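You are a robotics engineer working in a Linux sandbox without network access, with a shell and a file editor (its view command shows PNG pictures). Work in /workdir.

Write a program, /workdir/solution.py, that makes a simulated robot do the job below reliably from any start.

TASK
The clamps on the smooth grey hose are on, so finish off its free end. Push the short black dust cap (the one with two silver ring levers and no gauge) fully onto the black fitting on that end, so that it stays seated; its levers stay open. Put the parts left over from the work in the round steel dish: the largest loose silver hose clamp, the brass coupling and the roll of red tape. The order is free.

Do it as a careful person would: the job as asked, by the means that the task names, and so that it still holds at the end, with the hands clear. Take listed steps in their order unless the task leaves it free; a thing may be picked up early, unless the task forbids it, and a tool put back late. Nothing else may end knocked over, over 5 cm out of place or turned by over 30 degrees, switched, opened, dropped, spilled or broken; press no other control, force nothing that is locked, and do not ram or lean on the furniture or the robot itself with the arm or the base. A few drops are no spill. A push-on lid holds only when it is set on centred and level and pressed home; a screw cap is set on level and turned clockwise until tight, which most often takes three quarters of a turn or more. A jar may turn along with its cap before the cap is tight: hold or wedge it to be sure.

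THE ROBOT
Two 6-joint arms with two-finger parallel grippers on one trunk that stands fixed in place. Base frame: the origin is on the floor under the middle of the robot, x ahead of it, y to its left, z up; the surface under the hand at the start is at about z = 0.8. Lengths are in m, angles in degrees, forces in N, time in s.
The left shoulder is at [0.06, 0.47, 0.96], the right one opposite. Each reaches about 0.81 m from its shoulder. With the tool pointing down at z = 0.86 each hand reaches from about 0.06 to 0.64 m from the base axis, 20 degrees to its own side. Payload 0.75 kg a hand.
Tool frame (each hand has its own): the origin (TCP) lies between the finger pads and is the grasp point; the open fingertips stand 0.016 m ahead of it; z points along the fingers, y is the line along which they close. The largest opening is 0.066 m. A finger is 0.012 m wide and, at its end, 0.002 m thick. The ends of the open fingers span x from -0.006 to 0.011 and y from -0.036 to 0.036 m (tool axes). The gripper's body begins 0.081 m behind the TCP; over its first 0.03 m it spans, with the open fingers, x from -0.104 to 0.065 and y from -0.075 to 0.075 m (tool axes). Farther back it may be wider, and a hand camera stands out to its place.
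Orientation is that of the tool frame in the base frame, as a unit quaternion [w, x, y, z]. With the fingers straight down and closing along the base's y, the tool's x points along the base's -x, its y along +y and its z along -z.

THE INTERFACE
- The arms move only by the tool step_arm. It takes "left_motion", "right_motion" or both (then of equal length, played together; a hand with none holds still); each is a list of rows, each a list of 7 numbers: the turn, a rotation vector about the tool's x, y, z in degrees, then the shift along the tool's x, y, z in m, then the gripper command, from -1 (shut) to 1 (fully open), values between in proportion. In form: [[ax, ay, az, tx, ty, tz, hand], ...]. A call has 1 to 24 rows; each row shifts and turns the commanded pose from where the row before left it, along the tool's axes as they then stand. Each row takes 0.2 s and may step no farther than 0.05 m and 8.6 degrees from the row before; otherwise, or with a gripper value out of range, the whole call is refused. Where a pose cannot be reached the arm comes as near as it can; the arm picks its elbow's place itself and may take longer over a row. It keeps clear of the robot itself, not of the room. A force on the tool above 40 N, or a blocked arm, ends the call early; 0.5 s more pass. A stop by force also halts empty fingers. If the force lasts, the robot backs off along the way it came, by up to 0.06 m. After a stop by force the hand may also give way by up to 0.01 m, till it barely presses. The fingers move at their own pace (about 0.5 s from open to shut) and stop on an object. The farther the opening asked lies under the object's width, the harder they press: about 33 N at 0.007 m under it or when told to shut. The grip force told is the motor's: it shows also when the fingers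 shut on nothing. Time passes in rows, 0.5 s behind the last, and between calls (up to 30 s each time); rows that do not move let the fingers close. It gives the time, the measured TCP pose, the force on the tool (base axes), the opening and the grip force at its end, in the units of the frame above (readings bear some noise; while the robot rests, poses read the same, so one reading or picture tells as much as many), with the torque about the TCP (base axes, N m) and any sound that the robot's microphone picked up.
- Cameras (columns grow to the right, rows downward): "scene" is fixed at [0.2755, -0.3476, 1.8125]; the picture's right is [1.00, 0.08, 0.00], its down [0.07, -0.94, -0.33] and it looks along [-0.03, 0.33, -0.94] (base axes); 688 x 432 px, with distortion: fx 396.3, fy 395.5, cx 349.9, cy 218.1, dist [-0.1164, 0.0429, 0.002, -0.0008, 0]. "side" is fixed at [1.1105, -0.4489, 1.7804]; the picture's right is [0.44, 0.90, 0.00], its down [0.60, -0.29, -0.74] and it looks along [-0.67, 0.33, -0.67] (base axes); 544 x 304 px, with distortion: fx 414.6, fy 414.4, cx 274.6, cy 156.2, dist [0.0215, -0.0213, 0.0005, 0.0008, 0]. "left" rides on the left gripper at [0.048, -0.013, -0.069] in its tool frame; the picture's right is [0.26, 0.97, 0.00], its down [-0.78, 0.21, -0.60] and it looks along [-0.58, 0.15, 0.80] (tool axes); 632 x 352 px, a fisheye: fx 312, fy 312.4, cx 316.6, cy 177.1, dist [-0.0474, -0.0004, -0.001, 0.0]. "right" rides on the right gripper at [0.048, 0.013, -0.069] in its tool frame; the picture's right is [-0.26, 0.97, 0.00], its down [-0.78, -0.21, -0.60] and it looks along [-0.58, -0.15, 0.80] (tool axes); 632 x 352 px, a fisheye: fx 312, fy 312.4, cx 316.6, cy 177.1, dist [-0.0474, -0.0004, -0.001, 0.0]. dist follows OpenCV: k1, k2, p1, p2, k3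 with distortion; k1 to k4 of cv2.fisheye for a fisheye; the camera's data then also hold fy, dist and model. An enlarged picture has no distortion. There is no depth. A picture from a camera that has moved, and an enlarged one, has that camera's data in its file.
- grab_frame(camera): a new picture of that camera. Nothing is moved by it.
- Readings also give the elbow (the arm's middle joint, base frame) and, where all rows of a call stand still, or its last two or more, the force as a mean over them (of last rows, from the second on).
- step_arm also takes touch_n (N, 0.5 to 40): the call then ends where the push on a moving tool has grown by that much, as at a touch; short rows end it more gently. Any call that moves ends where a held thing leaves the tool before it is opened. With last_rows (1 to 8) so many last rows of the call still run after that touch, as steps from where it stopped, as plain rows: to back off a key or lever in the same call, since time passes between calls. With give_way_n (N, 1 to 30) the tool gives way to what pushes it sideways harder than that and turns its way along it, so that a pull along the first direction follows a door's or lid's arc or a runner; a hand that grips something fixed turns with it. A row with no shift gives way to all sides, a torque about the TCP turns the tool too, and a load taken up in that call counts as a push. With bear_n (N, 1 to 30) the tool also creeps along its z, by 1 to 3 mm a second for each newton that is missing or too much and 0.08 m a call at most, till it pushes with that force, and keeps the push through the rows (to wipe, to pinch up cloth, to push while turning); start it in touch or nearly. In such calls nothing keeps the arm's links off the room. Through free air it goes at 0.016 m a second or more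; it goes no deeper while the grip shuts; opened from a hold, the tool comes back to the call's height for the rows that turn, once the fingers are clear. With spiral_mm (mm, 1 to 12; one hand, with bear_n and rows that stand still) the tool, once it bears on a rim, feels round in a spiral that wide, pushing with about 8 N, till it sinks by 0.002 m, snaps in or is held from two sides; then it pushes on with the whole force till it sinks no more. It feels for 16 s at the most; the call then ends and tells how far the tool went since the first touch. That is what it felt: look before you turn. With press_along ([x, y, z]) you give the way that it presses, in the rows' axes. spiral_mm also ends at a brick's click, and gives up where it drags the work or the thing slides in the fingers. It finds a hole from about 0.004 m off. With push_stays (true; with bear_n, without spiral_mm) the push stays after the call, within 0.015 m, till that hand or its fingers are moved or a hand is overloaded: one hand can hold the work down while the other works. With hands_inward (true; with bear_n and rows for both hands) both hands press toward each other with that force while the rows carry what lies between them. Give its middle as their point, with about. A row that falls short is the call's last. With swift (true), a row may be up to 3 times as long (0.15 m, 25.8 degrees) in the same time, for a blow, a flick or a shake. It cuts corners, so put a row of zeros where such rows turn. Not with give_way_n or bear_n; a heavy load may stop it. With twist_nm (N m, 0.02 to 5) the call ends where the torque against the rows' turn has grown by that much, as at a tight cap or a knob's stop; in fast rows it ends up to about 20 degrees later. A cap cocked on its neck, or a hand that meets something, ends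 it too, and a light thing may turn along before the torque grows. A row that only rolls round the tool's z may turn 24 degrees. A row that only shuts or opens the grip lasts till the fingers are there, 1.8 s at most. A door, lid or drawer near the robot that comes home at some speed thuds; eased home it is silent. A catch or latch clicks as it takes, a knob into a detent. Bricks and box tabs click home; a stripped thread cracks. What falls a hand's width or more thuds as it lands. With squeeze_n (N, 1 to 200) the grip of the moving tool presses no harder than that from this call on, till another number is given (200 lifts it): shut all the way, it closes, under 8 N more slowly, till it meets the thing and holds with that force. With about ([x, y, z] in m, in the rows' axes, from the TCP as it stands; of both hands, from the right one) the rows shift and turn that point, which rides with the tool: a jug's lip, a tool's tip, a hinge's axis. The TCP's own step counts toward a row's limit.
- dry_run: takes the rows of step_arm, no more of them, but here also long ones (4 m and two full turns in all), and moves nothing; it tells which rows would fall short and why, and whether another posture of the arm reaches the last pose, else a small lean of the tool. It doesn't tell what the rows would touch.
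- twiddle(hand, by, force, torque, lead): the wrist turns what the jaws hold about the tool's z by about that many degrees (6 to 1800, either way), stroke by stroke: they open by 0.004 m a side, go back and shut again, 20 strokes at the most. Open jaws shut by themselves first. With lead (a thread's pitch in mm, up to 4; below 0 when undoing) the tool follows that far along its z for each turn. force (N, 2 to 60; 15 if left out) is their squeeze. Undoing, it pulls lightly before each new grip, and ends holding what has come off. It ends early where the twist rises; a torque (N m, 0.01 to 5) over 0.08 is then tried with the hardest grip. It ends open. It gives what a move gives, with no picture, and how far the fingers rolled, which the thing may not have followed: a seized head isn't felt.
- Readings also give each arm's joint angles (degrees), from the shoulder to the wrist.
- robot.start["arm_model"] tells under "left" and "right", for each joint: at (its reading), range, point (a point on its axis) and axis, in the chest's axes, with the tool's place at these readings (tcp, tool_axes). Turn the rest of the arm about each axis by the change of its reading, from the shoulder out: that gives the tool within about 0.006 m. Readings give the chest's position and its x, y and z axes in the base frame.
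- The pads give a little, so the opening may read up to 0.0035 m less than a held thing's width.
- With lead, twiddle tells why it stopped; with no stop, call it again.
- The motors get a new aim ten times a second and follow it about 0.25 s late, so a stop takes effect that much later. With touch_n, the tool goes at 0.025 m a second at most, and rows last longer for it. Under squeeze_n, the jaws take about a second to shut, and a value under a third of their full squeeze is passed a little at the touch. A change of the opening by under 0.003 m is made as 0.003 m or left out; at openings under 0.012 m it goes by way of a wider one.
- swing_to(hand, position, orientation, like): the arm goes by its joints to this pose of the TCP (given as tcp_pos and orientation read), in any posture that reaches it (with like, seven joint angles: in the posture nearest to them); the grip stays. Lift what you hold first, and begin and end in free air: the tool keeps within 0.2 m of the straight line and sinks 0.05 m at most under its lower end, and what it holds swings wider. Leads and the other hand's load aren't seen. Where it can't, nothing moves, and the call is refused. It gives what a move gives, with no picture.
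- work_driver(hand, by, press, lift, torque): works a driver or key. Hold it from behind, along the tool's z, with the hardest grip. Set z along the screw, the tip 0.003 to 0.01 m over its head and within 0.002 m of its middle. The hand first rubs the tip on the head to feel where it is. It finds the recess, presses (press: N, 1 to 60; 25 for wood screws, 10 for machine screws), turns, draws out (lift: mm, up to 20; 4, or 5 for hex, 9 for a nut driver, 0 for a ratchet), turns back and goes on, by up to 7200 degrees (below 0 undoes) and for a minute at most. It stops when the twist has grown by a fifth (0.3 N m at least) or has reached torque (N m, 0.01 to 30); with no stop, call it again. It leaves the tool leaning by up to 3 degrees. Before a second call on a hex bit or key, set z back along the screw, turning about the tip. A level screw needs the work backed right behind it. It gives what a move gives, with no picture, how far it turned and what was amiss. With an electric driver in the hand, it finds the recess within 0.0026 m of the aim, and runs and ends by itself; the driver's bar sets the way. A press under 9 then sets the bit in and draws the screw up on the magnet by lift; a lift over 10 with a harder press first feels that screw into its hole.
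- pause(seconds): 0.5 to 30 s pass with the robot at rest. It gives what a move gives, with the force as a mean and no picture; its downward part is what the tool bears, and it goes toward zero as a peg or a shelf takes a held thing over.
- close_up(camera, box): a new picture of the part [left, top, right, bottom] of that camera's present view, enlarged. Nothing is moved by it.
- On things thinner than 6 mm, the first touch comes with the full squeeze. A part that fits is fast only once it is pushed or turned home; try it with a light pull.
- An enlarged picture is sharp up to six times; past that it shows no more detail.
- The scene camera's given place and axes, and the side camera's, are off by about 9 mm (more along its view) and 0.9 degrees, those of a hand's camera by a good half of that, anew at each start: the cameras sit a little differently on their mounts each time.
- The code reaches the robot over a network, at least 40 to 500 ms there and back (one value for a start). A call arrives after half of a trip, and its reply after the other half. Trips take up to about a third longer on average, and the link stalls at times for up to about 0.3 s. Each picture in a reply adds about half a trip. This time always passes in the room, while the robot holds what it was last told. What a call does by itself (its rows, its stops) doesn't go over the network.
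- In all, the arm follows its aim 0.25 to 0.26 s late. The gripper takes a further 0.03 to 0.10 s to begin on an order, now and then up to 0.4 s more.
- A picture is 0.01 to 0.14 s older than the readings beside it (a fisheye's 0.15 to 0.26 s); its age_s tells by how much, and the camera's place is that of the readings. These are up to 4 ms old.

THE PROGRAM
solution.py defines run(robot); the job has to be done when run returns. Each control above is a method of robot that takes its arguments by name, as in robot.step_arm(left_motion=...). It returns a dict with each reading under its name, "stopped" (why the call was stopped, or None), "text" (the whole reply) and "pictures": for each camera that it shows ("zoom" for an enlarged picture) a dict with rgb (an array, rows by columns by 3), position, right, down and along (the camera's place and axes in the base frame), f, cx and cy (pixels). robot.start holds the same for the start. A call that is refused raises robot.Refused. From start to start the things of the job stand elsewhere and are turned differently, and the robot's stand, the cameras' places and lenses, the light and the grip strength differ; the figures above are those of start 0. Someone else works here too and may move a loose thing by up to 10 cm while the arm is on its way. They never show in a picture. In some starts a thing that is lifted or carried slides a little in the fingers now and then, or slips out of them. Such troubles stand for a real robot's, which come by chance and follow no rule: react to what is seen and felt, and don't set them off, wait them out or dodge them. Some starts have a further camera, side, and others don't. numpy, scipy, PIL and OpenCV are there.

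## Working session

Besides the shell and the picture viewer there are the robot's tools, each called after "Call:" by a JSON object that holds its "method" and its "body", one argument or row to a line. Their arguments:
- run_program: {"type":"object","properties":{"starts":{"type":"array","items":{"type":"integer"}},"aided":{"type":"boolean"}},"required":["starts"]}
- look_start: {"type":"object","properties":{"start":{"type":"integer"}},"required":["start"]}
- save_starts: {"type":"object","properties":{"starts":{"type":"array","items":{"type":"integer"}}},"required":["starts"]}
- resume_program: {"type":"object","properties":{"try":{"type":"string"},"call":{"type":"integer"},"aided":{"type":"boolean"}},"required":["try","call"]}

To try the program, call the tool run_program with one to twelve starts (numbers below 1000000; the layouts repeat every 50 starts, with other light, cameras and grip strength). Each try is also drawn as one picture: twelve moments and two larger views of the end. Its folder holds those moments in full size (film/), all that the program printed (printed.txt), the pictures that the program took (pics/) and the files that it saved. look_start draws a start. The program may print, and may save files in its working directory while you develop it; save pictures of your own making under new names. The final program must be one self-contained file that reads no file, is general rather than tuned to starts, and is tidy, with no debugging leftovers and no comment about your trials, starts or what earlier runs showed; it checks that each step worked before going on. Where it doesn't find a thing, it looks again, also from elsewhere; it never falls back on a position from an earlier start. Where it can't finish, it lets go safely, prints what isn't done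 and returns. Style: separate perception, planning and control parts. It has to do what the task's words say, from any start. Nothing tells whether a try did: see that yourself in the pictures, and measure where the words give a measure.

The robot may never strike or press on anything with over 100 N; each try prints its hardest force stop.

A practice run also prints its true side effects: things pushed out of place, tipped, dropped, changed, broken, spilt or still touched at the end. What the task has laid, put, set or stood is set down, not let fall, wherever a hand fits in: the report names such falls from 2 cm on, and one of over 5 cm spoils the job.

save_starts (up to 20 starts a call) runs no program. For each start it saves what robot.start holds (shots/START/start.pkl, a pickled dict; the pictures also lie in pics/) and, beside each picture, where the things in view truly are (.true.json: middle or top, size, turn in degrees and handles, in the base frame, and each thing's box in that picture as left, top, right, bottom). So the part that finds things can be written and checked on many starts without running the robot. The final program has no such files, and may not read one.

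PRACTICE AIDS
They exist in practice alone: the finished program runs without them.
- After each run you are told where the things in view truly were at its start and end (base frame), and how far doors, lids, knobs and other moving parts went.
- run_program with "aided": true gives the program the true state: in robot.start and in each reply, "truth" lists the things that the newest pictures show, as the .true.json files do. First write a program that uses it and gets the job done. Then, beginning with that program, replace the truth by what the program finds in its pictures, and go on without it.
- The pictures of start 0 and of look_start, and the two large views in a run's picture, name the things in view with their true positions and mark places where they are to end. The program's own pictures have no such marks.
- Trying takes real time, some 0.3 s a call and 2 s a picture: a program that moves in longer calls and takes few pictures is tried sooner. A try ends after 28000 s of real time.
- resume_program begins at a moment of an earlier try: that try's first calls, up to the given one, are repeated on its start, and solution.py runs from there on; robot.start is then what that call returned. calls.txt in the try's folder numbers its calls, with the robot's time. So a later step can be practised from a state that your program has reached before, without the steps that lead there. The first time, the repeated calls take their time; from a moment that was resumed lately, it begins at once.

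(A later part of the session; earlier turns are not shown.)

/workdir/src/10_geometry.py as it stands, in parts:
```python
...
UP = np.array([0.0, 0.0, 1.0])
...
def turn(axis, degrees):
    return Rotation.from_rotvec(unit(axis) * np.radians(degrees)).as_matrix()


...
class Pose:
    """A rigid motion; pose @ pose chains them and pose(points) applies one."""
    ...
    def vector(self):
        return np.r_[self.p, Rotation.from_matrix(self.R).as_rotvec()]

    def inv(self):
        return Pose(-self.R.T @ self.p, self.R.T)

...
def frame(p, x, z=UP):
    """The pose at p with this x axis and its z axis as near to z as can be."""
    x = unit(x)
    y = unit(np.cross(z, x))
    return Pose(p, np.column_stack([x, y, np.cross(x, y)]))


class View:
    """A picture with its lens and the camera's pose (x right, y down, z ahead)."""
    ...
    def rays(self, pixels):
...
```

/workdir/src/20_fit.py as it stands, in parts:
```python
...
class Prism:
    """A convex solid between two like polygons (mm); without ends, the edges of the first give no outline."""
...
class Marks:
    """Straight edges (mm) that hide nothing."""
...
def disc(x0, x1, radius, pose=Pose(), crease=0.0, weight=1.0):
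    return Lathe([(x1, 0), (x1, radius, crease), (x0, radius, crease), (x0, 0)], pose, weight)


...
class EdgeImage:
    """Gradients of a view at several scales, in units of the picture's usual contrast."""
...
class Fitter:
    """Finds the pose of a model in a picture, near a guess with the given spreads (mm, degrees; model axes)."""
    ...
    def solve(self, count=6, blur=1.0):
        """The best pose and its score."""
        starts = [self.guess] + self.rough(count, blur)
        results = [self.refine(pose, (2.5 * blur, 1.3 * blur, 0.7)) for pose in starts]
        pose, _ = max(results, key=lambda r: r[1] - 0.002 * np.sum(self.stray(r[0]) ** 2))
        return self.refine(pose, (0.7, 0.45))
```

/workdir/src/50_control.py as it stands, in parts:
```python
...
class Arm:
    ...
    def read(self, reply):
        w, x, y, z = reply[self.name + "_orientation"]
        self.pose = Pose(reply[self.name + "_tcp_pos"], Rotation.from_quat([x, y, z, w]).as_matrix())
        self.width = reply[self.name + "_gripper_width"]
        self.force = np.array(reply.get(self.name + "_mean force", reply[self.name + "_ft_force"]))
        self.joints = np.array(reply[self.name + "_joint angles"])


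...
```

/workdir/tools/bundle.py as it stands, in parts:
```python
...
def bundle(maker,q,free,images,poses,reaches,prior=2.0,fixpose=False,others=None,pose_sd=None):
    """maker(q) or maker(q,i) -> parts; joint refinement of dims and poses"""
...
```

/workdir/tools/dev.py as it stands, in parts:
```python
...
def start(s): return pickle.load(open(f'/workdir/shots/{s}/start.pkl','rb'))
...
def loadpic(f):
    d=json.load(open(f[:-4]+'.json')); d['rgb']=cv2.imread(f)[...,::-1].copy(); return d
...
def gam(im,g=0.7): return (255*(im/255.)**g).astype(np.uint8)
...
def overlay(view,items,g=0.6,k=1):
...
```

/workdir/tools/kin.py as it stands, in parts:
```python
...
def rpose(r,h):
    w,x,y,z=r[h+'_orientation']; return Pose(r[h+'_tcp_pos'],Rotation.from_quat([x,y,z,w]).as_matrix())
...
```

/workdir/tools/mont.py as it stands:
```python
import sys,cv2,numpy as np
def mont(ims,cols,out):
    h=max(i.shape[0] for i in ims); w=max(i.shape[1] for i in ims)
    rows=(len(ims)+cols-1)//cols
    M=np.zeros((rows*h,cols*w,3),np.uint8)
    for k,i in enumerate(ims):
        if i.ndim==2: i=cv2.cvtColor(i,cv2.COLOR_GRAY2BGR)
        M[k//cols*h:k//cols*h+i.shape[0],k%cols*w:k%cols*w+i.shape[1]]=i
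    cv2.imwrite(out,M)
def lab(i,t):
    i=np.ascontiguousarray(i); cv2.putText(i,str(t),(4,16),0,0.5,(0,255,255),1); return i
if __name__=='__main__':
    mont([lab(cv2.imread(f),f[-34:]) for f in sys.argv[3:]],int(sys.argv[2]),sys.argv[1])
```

View /workdir/v/a.png

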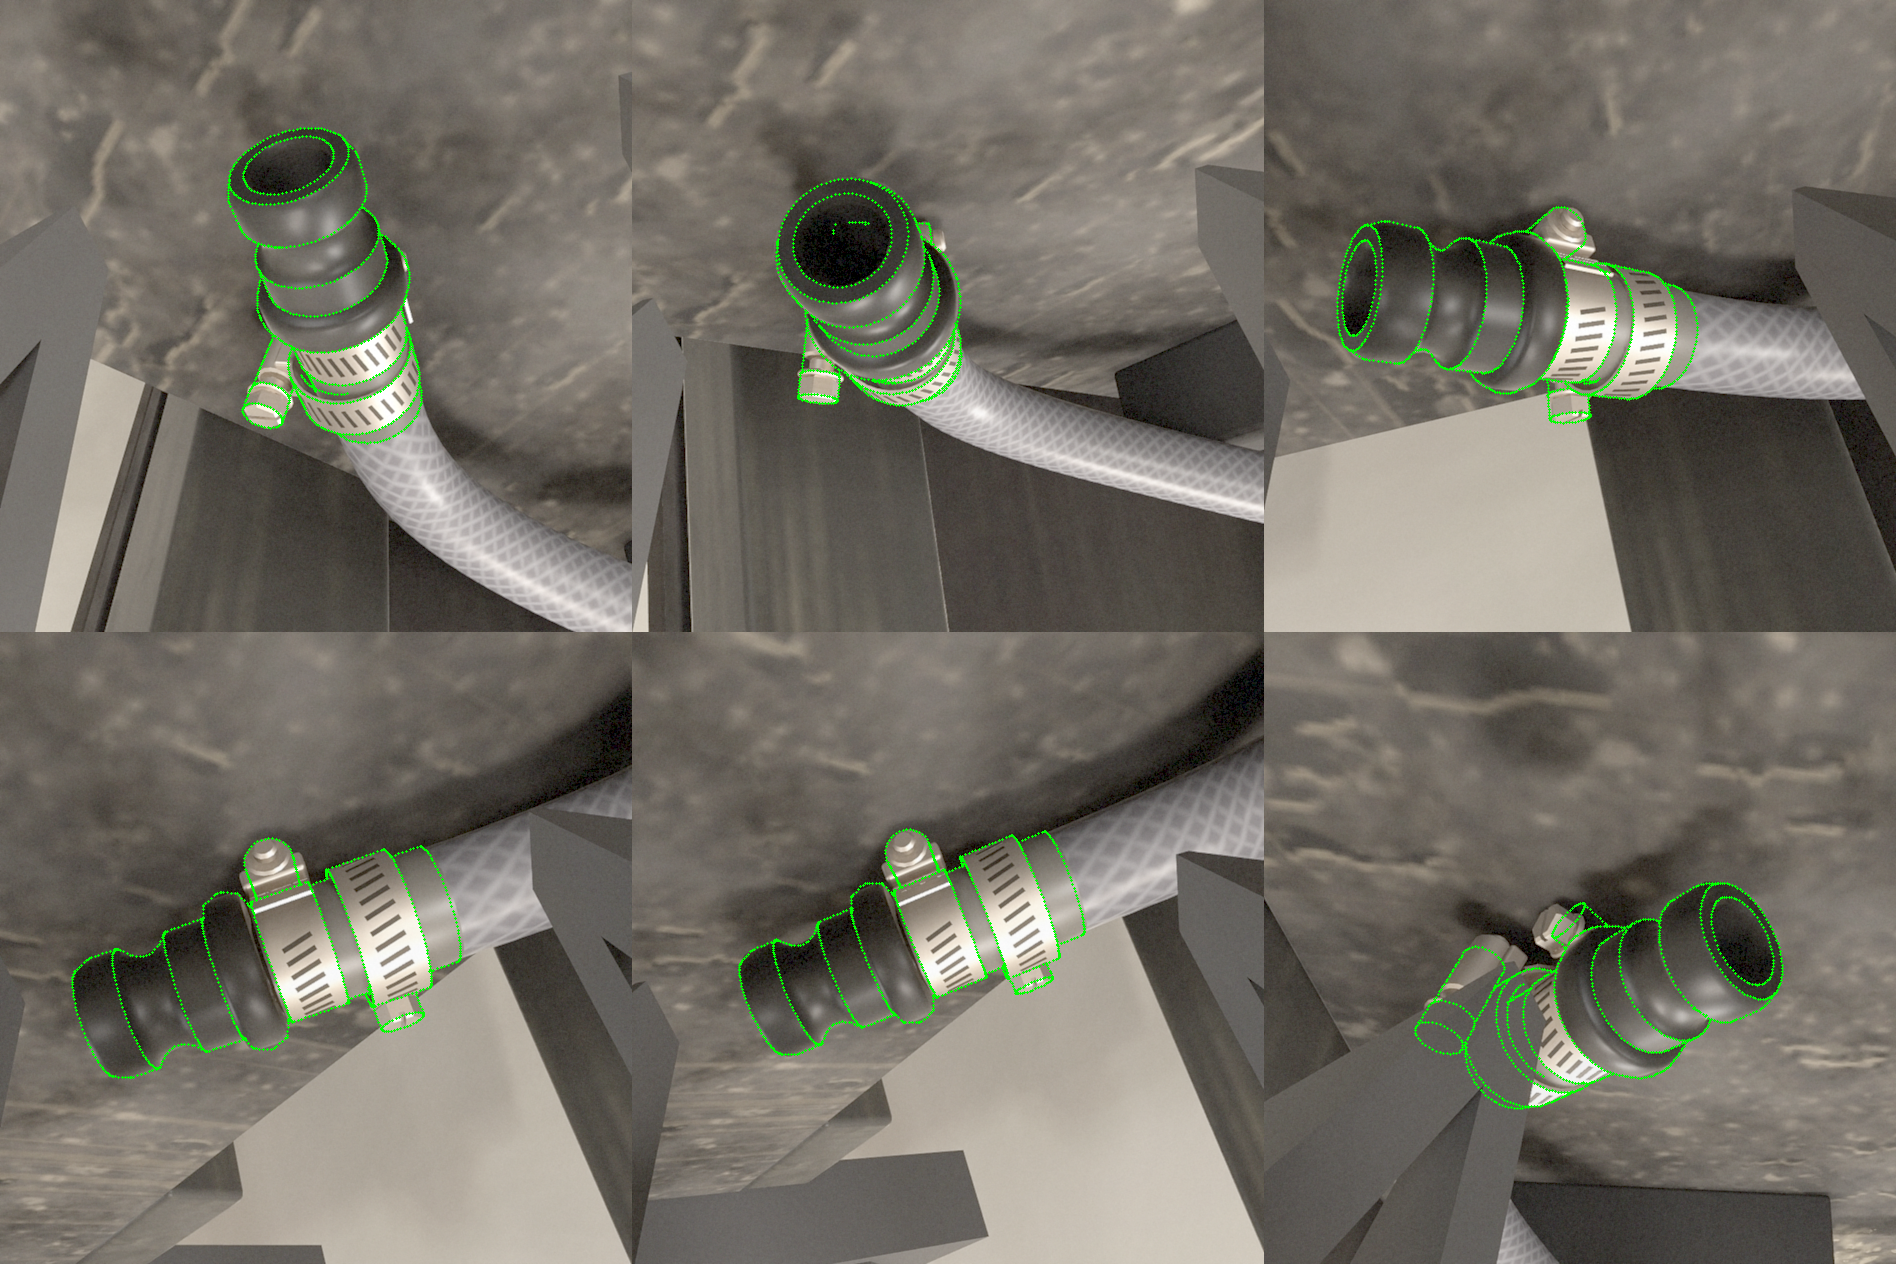

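```bash
cd /workdir; cat > /tmp/a.py <<'E'
exec(open('/workdir/tools/dev.py').read())
ims=[]
for n in '031 037 042 048'.split():
    im=cv2.imread('/workdir/runs/005_start3/pics/%s_right.png'%n); ims.append(cv2.resize(gam(im,0.5),None,fx=1.5,fy=1.5,interpolation=cv2.INTER_CUBIC))
mont(ims,2,'/workdir/v/a.png')
E
python3 /tmp/a.py; cat runs/005_start3/pics/031_right.json
```

```text
{"position": [0.3522, -0.1876, 1.0698], "right": [0.2594, 0.9658, 0.0007], "down": [0.7714, -0.2076, 0.6016], "along": [0.5812, -0.1555, -0.7988], "f": 312.0, "cx": 316.6, "cy": 177.1, "fy": 312.4, "dist": [-0.0474, -0.0004, -0.001, 0.0], "model": "fisheye", "age_s": 0.198}
```

View /workdir/v/a.png

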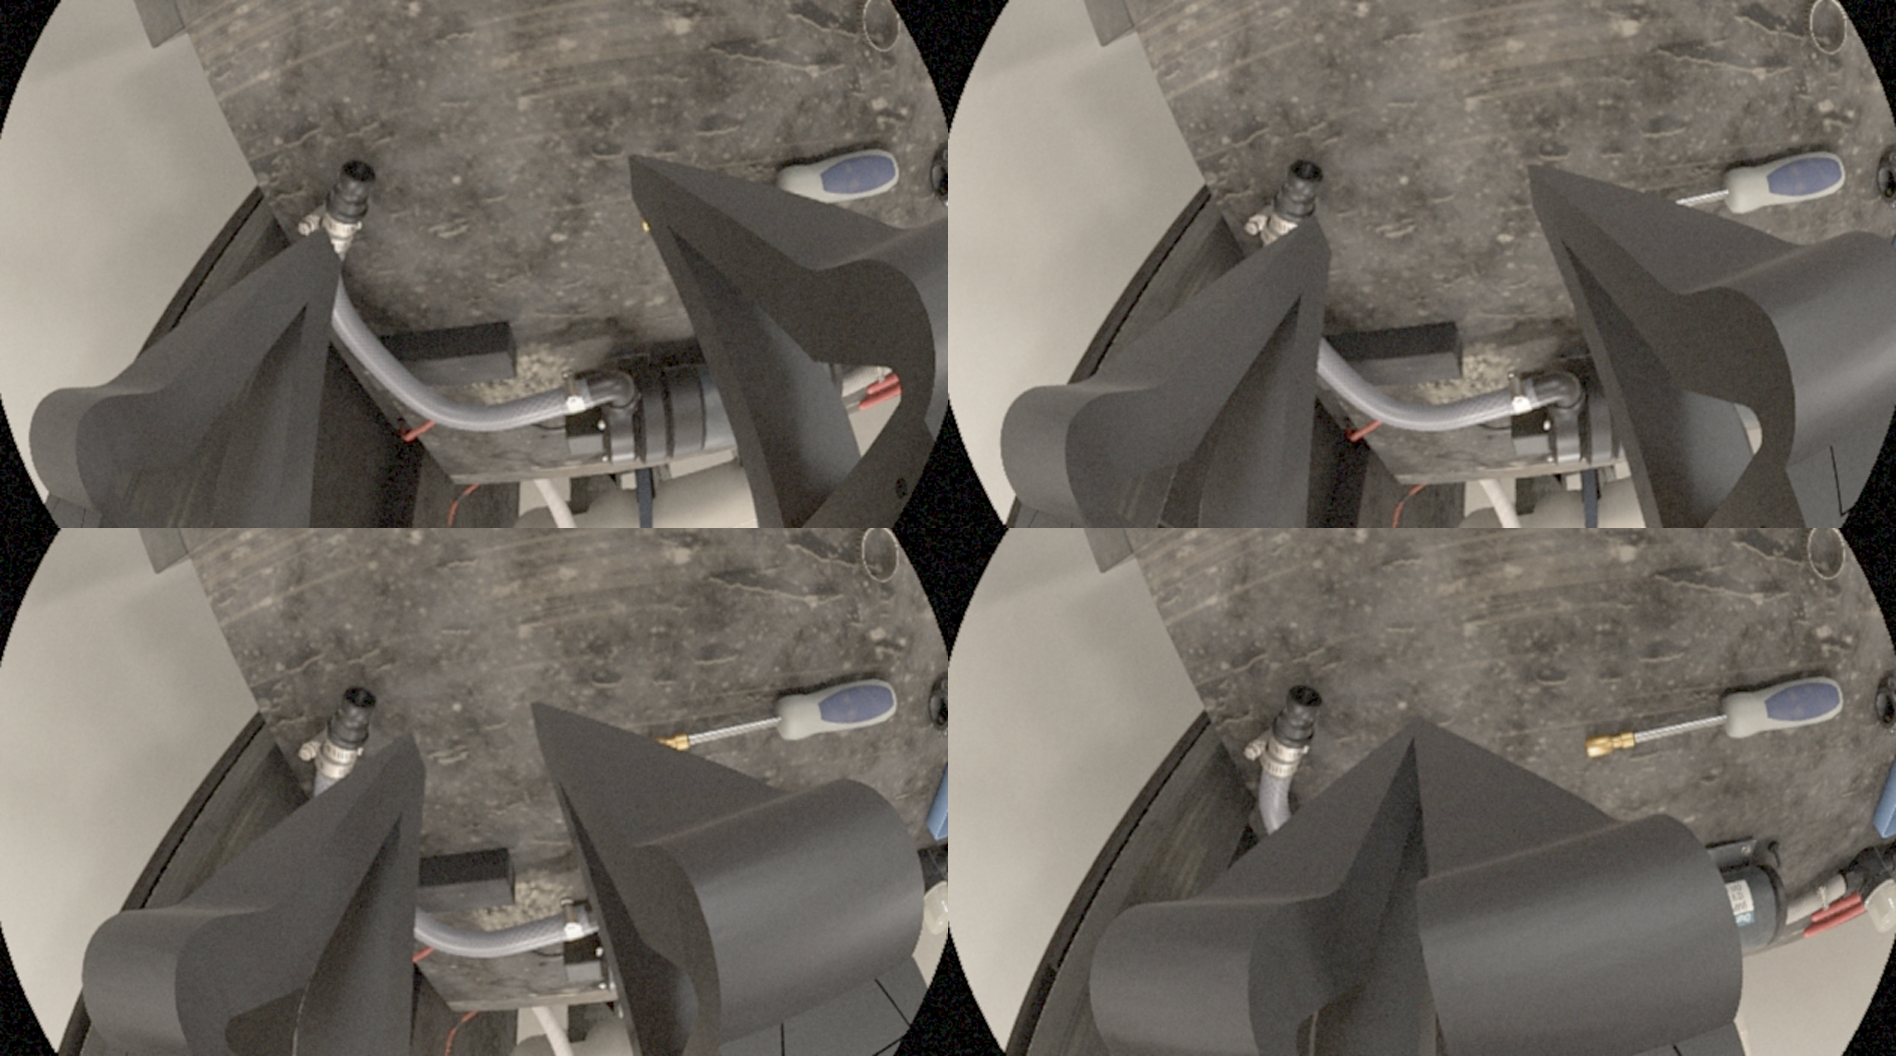

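```bash
cd /workdir; cat > /tmp/a.py <<'E'
exec(open('/workdir/tools/dev.py').read()); exec(open('/workdir/tools/kin.py').read())
L=pickle.load(open('runs/005_start3/log.pkl','rb'))
def toolview(n,h):
    v=View(loadpic('/workdir/runs/005_start3/pics/%03d_%s.png'%(n,h))); v.pose=rpose(L[n][2],h).inv()@v.pose; return v,L[n][2][h+'_gripper_width']
def hit(v,px,y):
    r=v.rays(np.array(px)/1.5); return (v.pose.p+r*(y-v.pose.p[1])/r[1])*1000
v,w=toolview(31,'right'); print(v.pose.p,w)
for px in [(325,229),(341,263),(308,527),(305,305),(150,400),(215,420),(255,500),(80,440),(100,500)]: print('L',px,hit(v,px,-w/2))
for px in [(630,154),(632,195),(780,527),(665,222),(815,270),(815,360),(790,490),(870,260),(930,380)]: print('R',px,hit(v,px,w/2))
v,w=toolview(42,'right'); print(w)
for px in [(412,733-528),(425,772-528),(412,1055-528),(400,820-528),(275,912-528),(178,975-528)]: print('L',px,hit(v,px,-w/2))
E
python3 /tmp/a.py
```

```text
[ 0.046   0.012  -0.0682] 0.045
L (325, 229) [ 14.2433 -22.5     -4.9053]
L (341, 263) [  7.3191 -22.5     -5.3572]
L (308, 527) [ -1.4055 -22.5    -49.1711]
L (305, 305) [ 11.6024 -22.5    -21.0042]
L (150, 400) [ 26.417  -22.5    -50.1798]
L (215, 420) [ 18.3907 -22.5    -46.1808]
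L (255, 500) [  9.2847 -22.5    -50.6304]
L (80, 440) [ 30.9288 -22.5    -58.1964]
L (100, 500) [ 27.1762 -22.5    -61.2983]
R (630, 154) [ 25.022   22.5    -25.9909]
R (632, 195) [ 19.4981  22.5    -24.8325]
R (780, 527) [ 19.7873  22.5    -62.4201]
R (665, 222) [ 23.1727  22.5    -36.2415]
R (815, 270) [ 34.0635  22.5    -56.7808]
R (815, 360) [ 30.525   22.5    -58.5086]
R (790, 490) [ 22.7859  22.5    -61.2429]
R (870, 260) [ 36.7706  22.5    -59.6931]
R (930, 380) [ 35.8644  22.5    -64.1933]Traceback (most recent call last):
  File "/tmp/a.py", line 10, in <module>
    v,w=toolview(42,'right'); print(w)
        ~~~~~~~~^^^^^^^^^^^^
  File "/tmp/a.py", line 4, in toolview
    v=View(loadpic('/workdir/runs/005_start3/pics/%03d_%s.png'%(n,h))); v.pose=rpose(L[n][2],h).inv()@v.pose; return v,L[n][2][h+'_gripper_width']
                                                                               ~~~~~^^^^^^^^^^^
  File "<string>", line 19, in rpose
KeyError: 'right_orientation'
```

```bash
cd /workdir; cat > /tmp/a.py <<'E'
import pickle
L=pickle.load(open('runs/005_start3/log.pkl','rb'))
for i in range(20,50): print(i,L[i][0],list(L[i][2].get('pictures')),L[i][2].get('right_gripper_width'),L[i][2].get('right_tcp_pos'),[p['position'] for p in L[i][2]['pictures'].values()])
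print([ (k) for k in L[[i for i,l in enumerate(L) if l[0]=='grab_frame'][0]][2]])
E
python3 /tmp/a.py; sed -n 25,52p runs/005_start3/calls.txt | cut -c1-150
```

```text
20 step_arm [] 0.066 [0.4001, -0.2011, 1.0003] []
21 step_arm [] 0.066 [0.4001, -0.201, 1.0002] []
22 step_arm [] 0.066 [0.3987, -0.1993, 1.0006] []
23 pause [] 0.066 [0.3987, -0.1991, 1.0008] []
24 step_arm [] 0.066 [0.3987, -0.1991, 1.0008] []
25 step_arm [] 0.066 [0.3987, -0.1991, 1.0008] []
26 pause [] 0.066 [0.3987, -0.1991, 1.0008] []
27 grab_frame ['right'] None None [array([ 0.3522, -0.1876,  1.0698])]
28 grab_frame ['left'] None None [array([0.3027, 0.2878, 1.1178])]
29 step_arm [] 0.045 [0.3985, -0.1994, 1.0017] []
30 step_arm [] 0.045 [0.3985, -0.1994, 1.0017] []
31 pause [] 0.045 [0.3985, -0.1994, 1.0018] []
32 grab_frame ['right'] None None [array([ 0.352 , -0.188 ,  1.0707])]
33 grab_frame ['left'] None None [array([0.3028, 0.288 , 1.1178])]
34 step_arm [] 0.025 [0.3985, -0.1993, 1.0034] []
35 step_arm [] 0.025 [0.3985, -0.1993, 1.0034] []
36 pause [] 0.025 [0.3985, -0.1993, 1.0034] []
37 grab_frame ['right'] None None [array([ 0.3519, -0.188 ,  1.0721])]
38 grab_frame ['left'] None None [array([0.3029, 0.288 , 1.118 ])]
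39 step_arm [] 0.0 [0.3993, -0.1985, 1.0033] []
40 step_arm [] 0.0 [0.3993, -0.1985, 1.0033] []
41 pause [] 0.0 [0.3993, -0.1985, 1.0033] []
42 grab_frame ['right'] None None [array([ 0.3525, -0.1872,  1.0719])]
43 grab_frame ['left'] None None [array([0.3025, 0.2884, 1.1179])]
44 step_arm [] 0.0659 [0.3991, -0.1986, 1.0033] []
45 step_arm [] 0.0659 [0.3991, -0.1986, 1.0033] []
46 step_arm [] 0.0659 [0.3453, -0.0752, 0.8728] []
47 step_arm [] 0.0659 [0.3502, -0.0679, 0.8673] []
48 step_arm [] 0.0659 [0.3505, -0.0668, 0.8669] []
49 step_arm [] 0.0659 [0.3505, -0.0685, 0.867] []
['stopped', 'text', 'taken', 'truth', 'pictures']
25 28.5 s step_arm
26 29.5 s pause
27 29.6 s grab_frame
28 29.7 s grab_frame
29 31.0 s step_arm
30 32.5 s step_arm
31 33.5 s pause
32 33.5 s grab_frame
33 33.6 s grab_frame
34 35.0 s step_arm
35 36.4 s step_arm
36 37.4 s pause
37 37.5 s grab_frame
38 37.5 s grab_frame
39 38.9 s step_arm
40 40.2 s step_arm
41 41.3 s pause
42 41.3 s grab_frame
43 41.4 s grab_frame
44 43.0 s step_arm
45 44.6 s step_arm
46 46.3 s step_arm
47 47.1 s step_arm
48 47.8 s step_arm
49 48.7 s step_arm
50 49.5 s step_arm
51 50.5 s pause
52 50.5 s grab_frame
```

```bash
cd /workdir; cat >> tools/dev.py <<'E'
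exec(open('/workdir/tools/kin.py').read())
def runpics(run):
    """[(file, call index, camera asked, last readings)] for the pictures the program took"""
    L=pickle.load(open(run+'/log.pkl','rb')); fs=sorted(f for f in glob.glob(run+'/pics/*.png') if not os.path.basename(f).startswith('000_')); out=[]; last=L[0][2]
    calls=[]
    for i,(n,k,r) in enumerate(L):
        if 'clock' in r and 'left_tcp_pos' in r: last=r
        if i and r['pictures']: calls.append((i,k.get('camera'),last))
    return [(f,*c) for f,c in zip(fs[len(fs)-len(calls):],calls)]
E
cat > /tmp/a.py <<'E'
exec(open('/workdir/tools/dev.py').read())
PP={int(os.path.basename(p[0])[:3]):p for p in runpics('runs/005_start3')}
def toolview(n):
    f,i,h,r=PP[n]; v=View(loadpic(f)); v.pose=rpose(r,h).inv()@v.pose; return v,r[h+'_gripper_width']
def hit(v,px,y):
    r=v.rays(np.array(px)/1.5); return (v.pose.p+r*(y-v.pose.p[1])/r[1])*1000
v,w=toolview(31); print(v.pose.p,w)
for px in [(325,229),(341,263),(308,527),(305,305),(150,400),(215,420),(255,500),(80,440),(100,500)]: print('L',px,hit(v,px,-w/2))
for px in [(630,154),(632,195),(780,527),(665,222),(815,270),(815,360),(790,490),(870,260),(930,380)]: print('R',px,hit(v,px,w/2))
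v,w=toolview(42); print(w)
for px in [(412,733-528),(425,772-528),(412,1055-528),(400,820-528),(275,912-528),(178,975-528)]: print('L',px,hit(v,px,-w/2))
ims=[]
for s in (1,2,5,8,11,14):
  for h in ('left','right'): ims.append(lab(gam(start(s)['pictures'][h]['rgb'][...,::-1],0.5).copy(),'%d %s'%(s,h)))
mont(ims,3,'v/a.png')
E
python3 /tmp/a.py
```

```text
[ 0.0462  0.0113 -0.0692] 0.066
L (325, 229) [  4.8583 -33.      12.8716]
L (341, 263) [ -4.1732 -33.      12.383 ]
L (308, 527) [-15.4262 -33.     -44.4799]
L (305, 305) [  1.4582 -33.      -8.0173]
L (150, 400) [ 20.7536 -33.     -45.9019]
L (215, 420) [ 10.3451 -33.     -40.6986]
L (255, 500) [ -1.4797 -33.     -46.4156]
L (80, 440) [ 26.5961 -33.     -56.2556]
L (100, 500) [ 21.7517 -33.     -60.2462]
R (630, 154) [ 3.9129 33.     16.2346]
R (632, 195) [-7.1022 33.     18.2924]
R (780, 527) [ -6.9003  33.     -57.5269]
R (665, 222) [ 0.1252 33.     -4.4759]
R (815, 270) [ 21.9682  33.     -45.8944]
R (815, 360) [ 14.7732  33.     -49.4665]
R (790, 490) [ -0.8702  33.     -55.1119]
R (870, 260) [ 27.4736  33.     -51.8232]
R (930, 380) [ 25.6066  33.     -61.057 ]
0.025
L (412, 205) [  5.5069 -12.5     12.738 ]
L (425, 244) [ -3.2921 -12.5     11.3161]
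L (412, 527) [-10.3122 -12.5    -45.9205]
L (400, 292) [  3.2835 -12.5    -11.8363]
L (275, 384) [ 22.3091 -12.5    -46.2175]
L (178, 447) [ 29.1502 -12.5    -57.4286]
```

View /workdir/v/a.png

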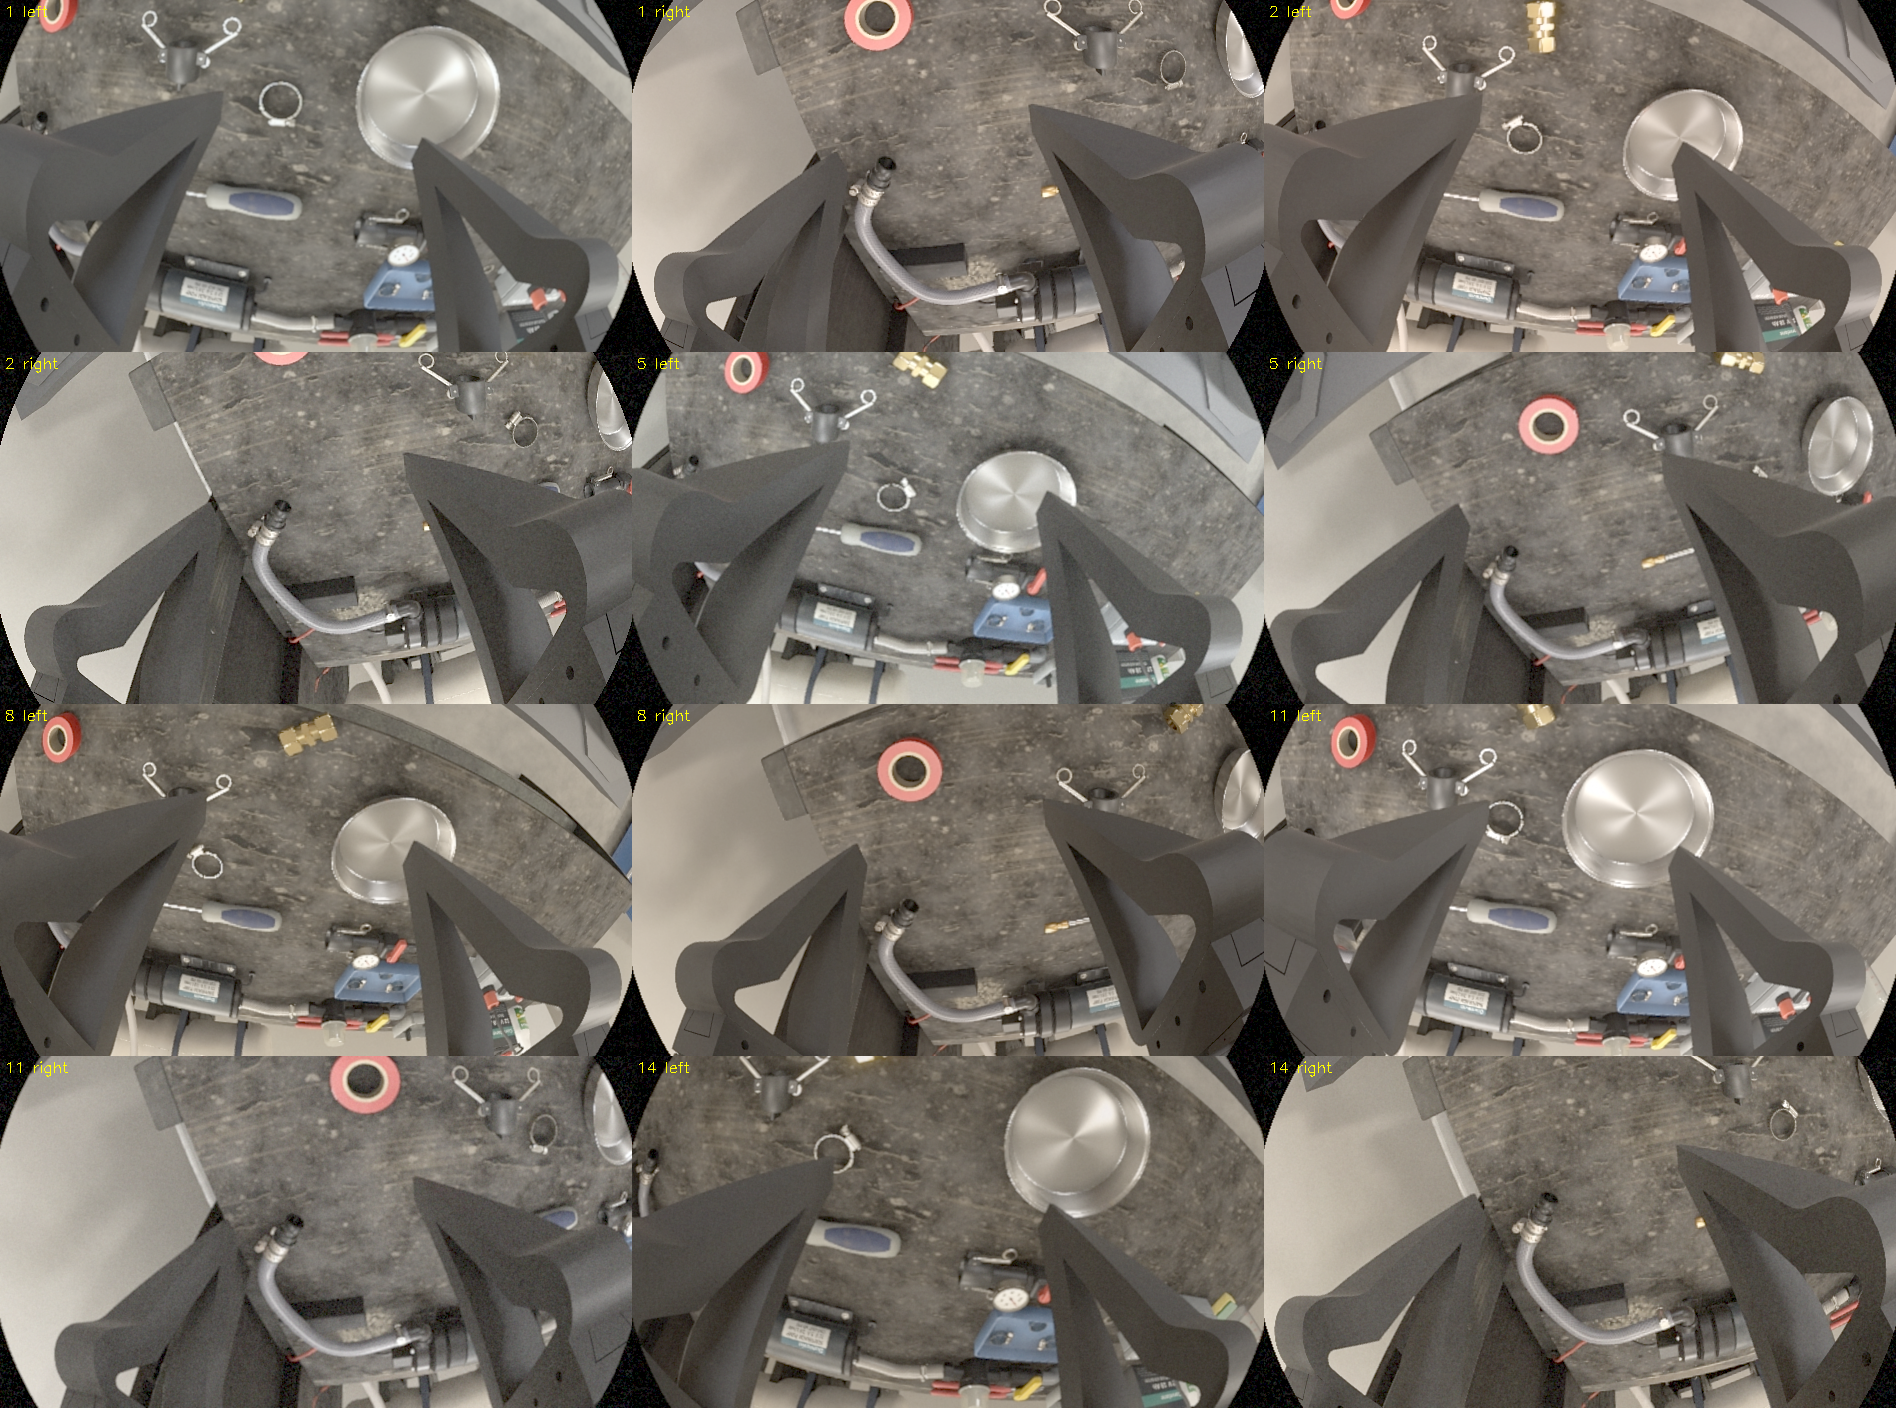

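```bash
cd /workdir; cat >> exp/models0.py <<'E'
def finger_parts(q,w):
    parts=[]
    for s in (1,-1):
        at=Pose([0,s*w/2,0],turn(UP,90-90*s))
        tip=[(-q['a'],0,q['z']),(q['a'],0,q['z']),(q['a'],q['t'],q['z']),(-q['a'],q['t'],q['z'])]
        base=[(-q['A'],0,-42),(q['A'],0,-42),(q['A'],q['T'],-42),(-q['A'],q['T'],-42)]
        parts.append(Prism(base,tip,at,crease=0.3,ends=False))
        parts.append(Marks([((0,0,q['h']),(k*q['H'],0,-38)) for k in (1,-1)],at))
        parts.append(disc(0,q['bt'],q['br'],Pose([0,s*w/2,0])@frame(np.array([q['bx'],0,q['bz']])*MM,(0,s,0)),weight=q.get('bw',0.0)))
    return parts
FINQ=dict(a=4.7,z=15,t=2,A=17.5,T=18,h=-7,H=8.5,bx=16,bz=-59,br=12,bt=25)
E
cat > /tmp/a.py <<'E'
exec(open('/workdir/tools/dev.py').read()); exec(open('/workdir/tools/bundle.py').read()); exec(open('/workdir/exp/models0.py').read())
ims=[];ws=[];ps=[]
for s in range(0,24):
    S=start(s)
    for h in ('left','right'):
        v=View(S['pictures'][h]); v.pose=rpose(S,h).inv()@v.pose; ims.append(EdgeImage(v)); ws.append(S[h+'_gripper_width'])
q=dict(FINQ)
for im,w in zip(ims,ws):
    p,sc=Fitter(finger_parts(q,w),im,Pose(),(2.5,2.5,3,0.5,0.5,0.5)).solve(4); ps.append(p); print(p.p*1000,np.degrees(p.vector()[3:]),round(sc,2))
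pickle.dump([p.vector() for p in ps],open('/tmp/fin0.pkl','wb'))
mont([overlay(im.view,[(finger_parts(dict(q,bw=1),w),p)],g=0.5) for im,w,p in list(zip(ims,ws,ps))[:12]],3,'v/a.png')
E
time python3 /tmp/a.py
```

```text
[ 8.1127 -3.7696 -4.0765] [-0.5469 -0.7077 -0.022 ] 0.32
[-1.4845  2.2461  0.8296] [ 0.0724 -1.3482 -0.431 ] 0.33
[ 4.7442 -0.9369  2.2773] [-0.2411 -0.7963 -1.0402] 0.4
[ 0.2643 -5.1507  2.4106] [ 0.3504 -0.6159  0.2822] 0.3
[ 4.2102 -2.5377  0.8353] [-0.5422 -1.1864 -0.5418] 0.4
[ 0.4167 -3.026   2.1701] [ 0.9692 -1.2075 -0.0739] 0.39
[ 7.3054 -4.767   2.0667] [-0.1993 -0.6296  0.4091] 0.35
[ 1.0417  0.4499 -1.5751] [ 0.3694 -1.4948  0.3058] 0.37
[ 5.567   0.343  -2.2867] [-0.597  -0.737  -0.3492] 0.33
[ 4.8573  1.7632 -4.2566] [ 0.4883 -0.796   0.2814] 0.34
[ 4.112  -3.0212  2.8103] [-0.3511 -0.7599  0.2889] 0.37
[ 3.7895 -6.3608 -2.0061] [ 0.4548 -0.659   0.3174] 0.31
[ 1.9784 -5.2109  5.654 ] [-0.1111 -1.1284  0.4028] 0.36
[ 7.715  -2.0732  0.0824] [ 0.8095 -0.3912  0.4514] 0.4
[ 5.2417 -4.4066 -1.9955] [-0.5781 -1.129  -0.0858] 0.37
[ 9.2892  2.2379 -3.1969] [ 0.801  -0.6006  0.5883] 0.41
[ 6.0473 -4.9857 -0.4837] [ 0.025  -0.6627 -0.4752] 0.4
[-0.2348  0.3441  7.8207] [ 0.2718 -0.2921  0.2771] 0.41
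[11.6512 -1.867  -0.9365] [-0.6716 -0.1345 -0.2053] 0.38
[1.5134 0.6556 5.6141] [ 0.1197 -0.4981 -0.0087] 0.31
[-1.0325  4.625   0.9505] [-0.1415 -0.9443 -0.0726] 0.25
[ 0.6122  2.2079 -6.8865] [ 0.3717 -1.1836  0.0337] 0.4
[ 1.2287 -0.4835  5.9614] [-0.1415 -1.3512 -0.3715] 0.38
[-6.9439 -0.1975  3.6484] [-0.2967 -0.8434  0.1532] 0.25
[ 1.1107  0.4907 -1.4016] [-0.9782 -1.1645 -0.3133] 0.4
[4.4924 1.6725 0.3724] [ 0.3325 -1.014   0.1241] 0.44
[1.0353 2.9497 0.905 ] [-1.0852 -1.5007 -0.3137] 0.4
[-4.7909  0.971   6.6937] [-0.4037 -1.7081  0.1385] 0.35
[ 3.7222 -4.1694 -4.1685] [-0.2721 -0.9294 -1.272 ] 0.34
[ 4.9757 -0.3637  0.6843] [ 0.3102 -0.7027  0.4982] 0.33
[ 3.9001 -3.5217  0.8835] [-0.2109 -1.0438 -0.1737] 0.35
[10.4397  0.2069 -2.4662] [0.7105 0.0839 0.1073] 0.4
[ 4.22   -0.1439  5.4264] [-0.9073 -0.8243  0.1006] 0.34
[ 5.3554  0.0161 -2.9574] [ 1.039  -0.9047  0.472 ] 0.45
[ 7.7322 -4.633   2.9237] [-0.4596 -0.9724 -0.3329] 0.37
[ 1.2409 -0.79   -0.01  ] [ 0.3636 -0.7976 -0.2102] 0.35
[-1.0463 -6.282  11.6391] [-0.1041 -0.7554 -0.0615] 0.36
[ 6.0665  1.1768 -1.4886] [ 0.4594 -0.4998  0.6235] 0.39
[ 3.7188 -0.2749 -7.0362] [-0.4623 -0.7366  0.051 ] 0.31
[-2.0798  1.7079 -0.7216] [-0.0229 -0.9586  0.148 ] 0.32
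[ 3.8838  0.6074 -2.049 ] [-0.2496 -0.7435 -0.2908] 0.3
[ 1.7997 -2.0342 -0.017 ] [ 0.5588 -1.0895  0.255 ] 0.32
[ 3.077  -3.6824 -2.4348] [-0.2593 -1.5755 -0.6396] 0.39
[-4.9264  1.6273  1.054 ] [-0.0066 -0.4128  0.1226] 0.24
[ 9.5049  2.7156 -0.8467] [-0.1984 -0.0897 -0.3138] 0.19
[ 3.7533 -1.7538  0.9155] [-0.1409 -0.3965  0.3518] 0.19
[ 8.5186 -5.495  -3.7851] [-0.332  -0.6084 -0.0788] 0.4
[ 9.2317  3.9125 -1.3272] [ 0.4445 -0.6281  0.3823] 0.41
real	0m15.755s
user	0m15.430s
sys	0m0.463s
```

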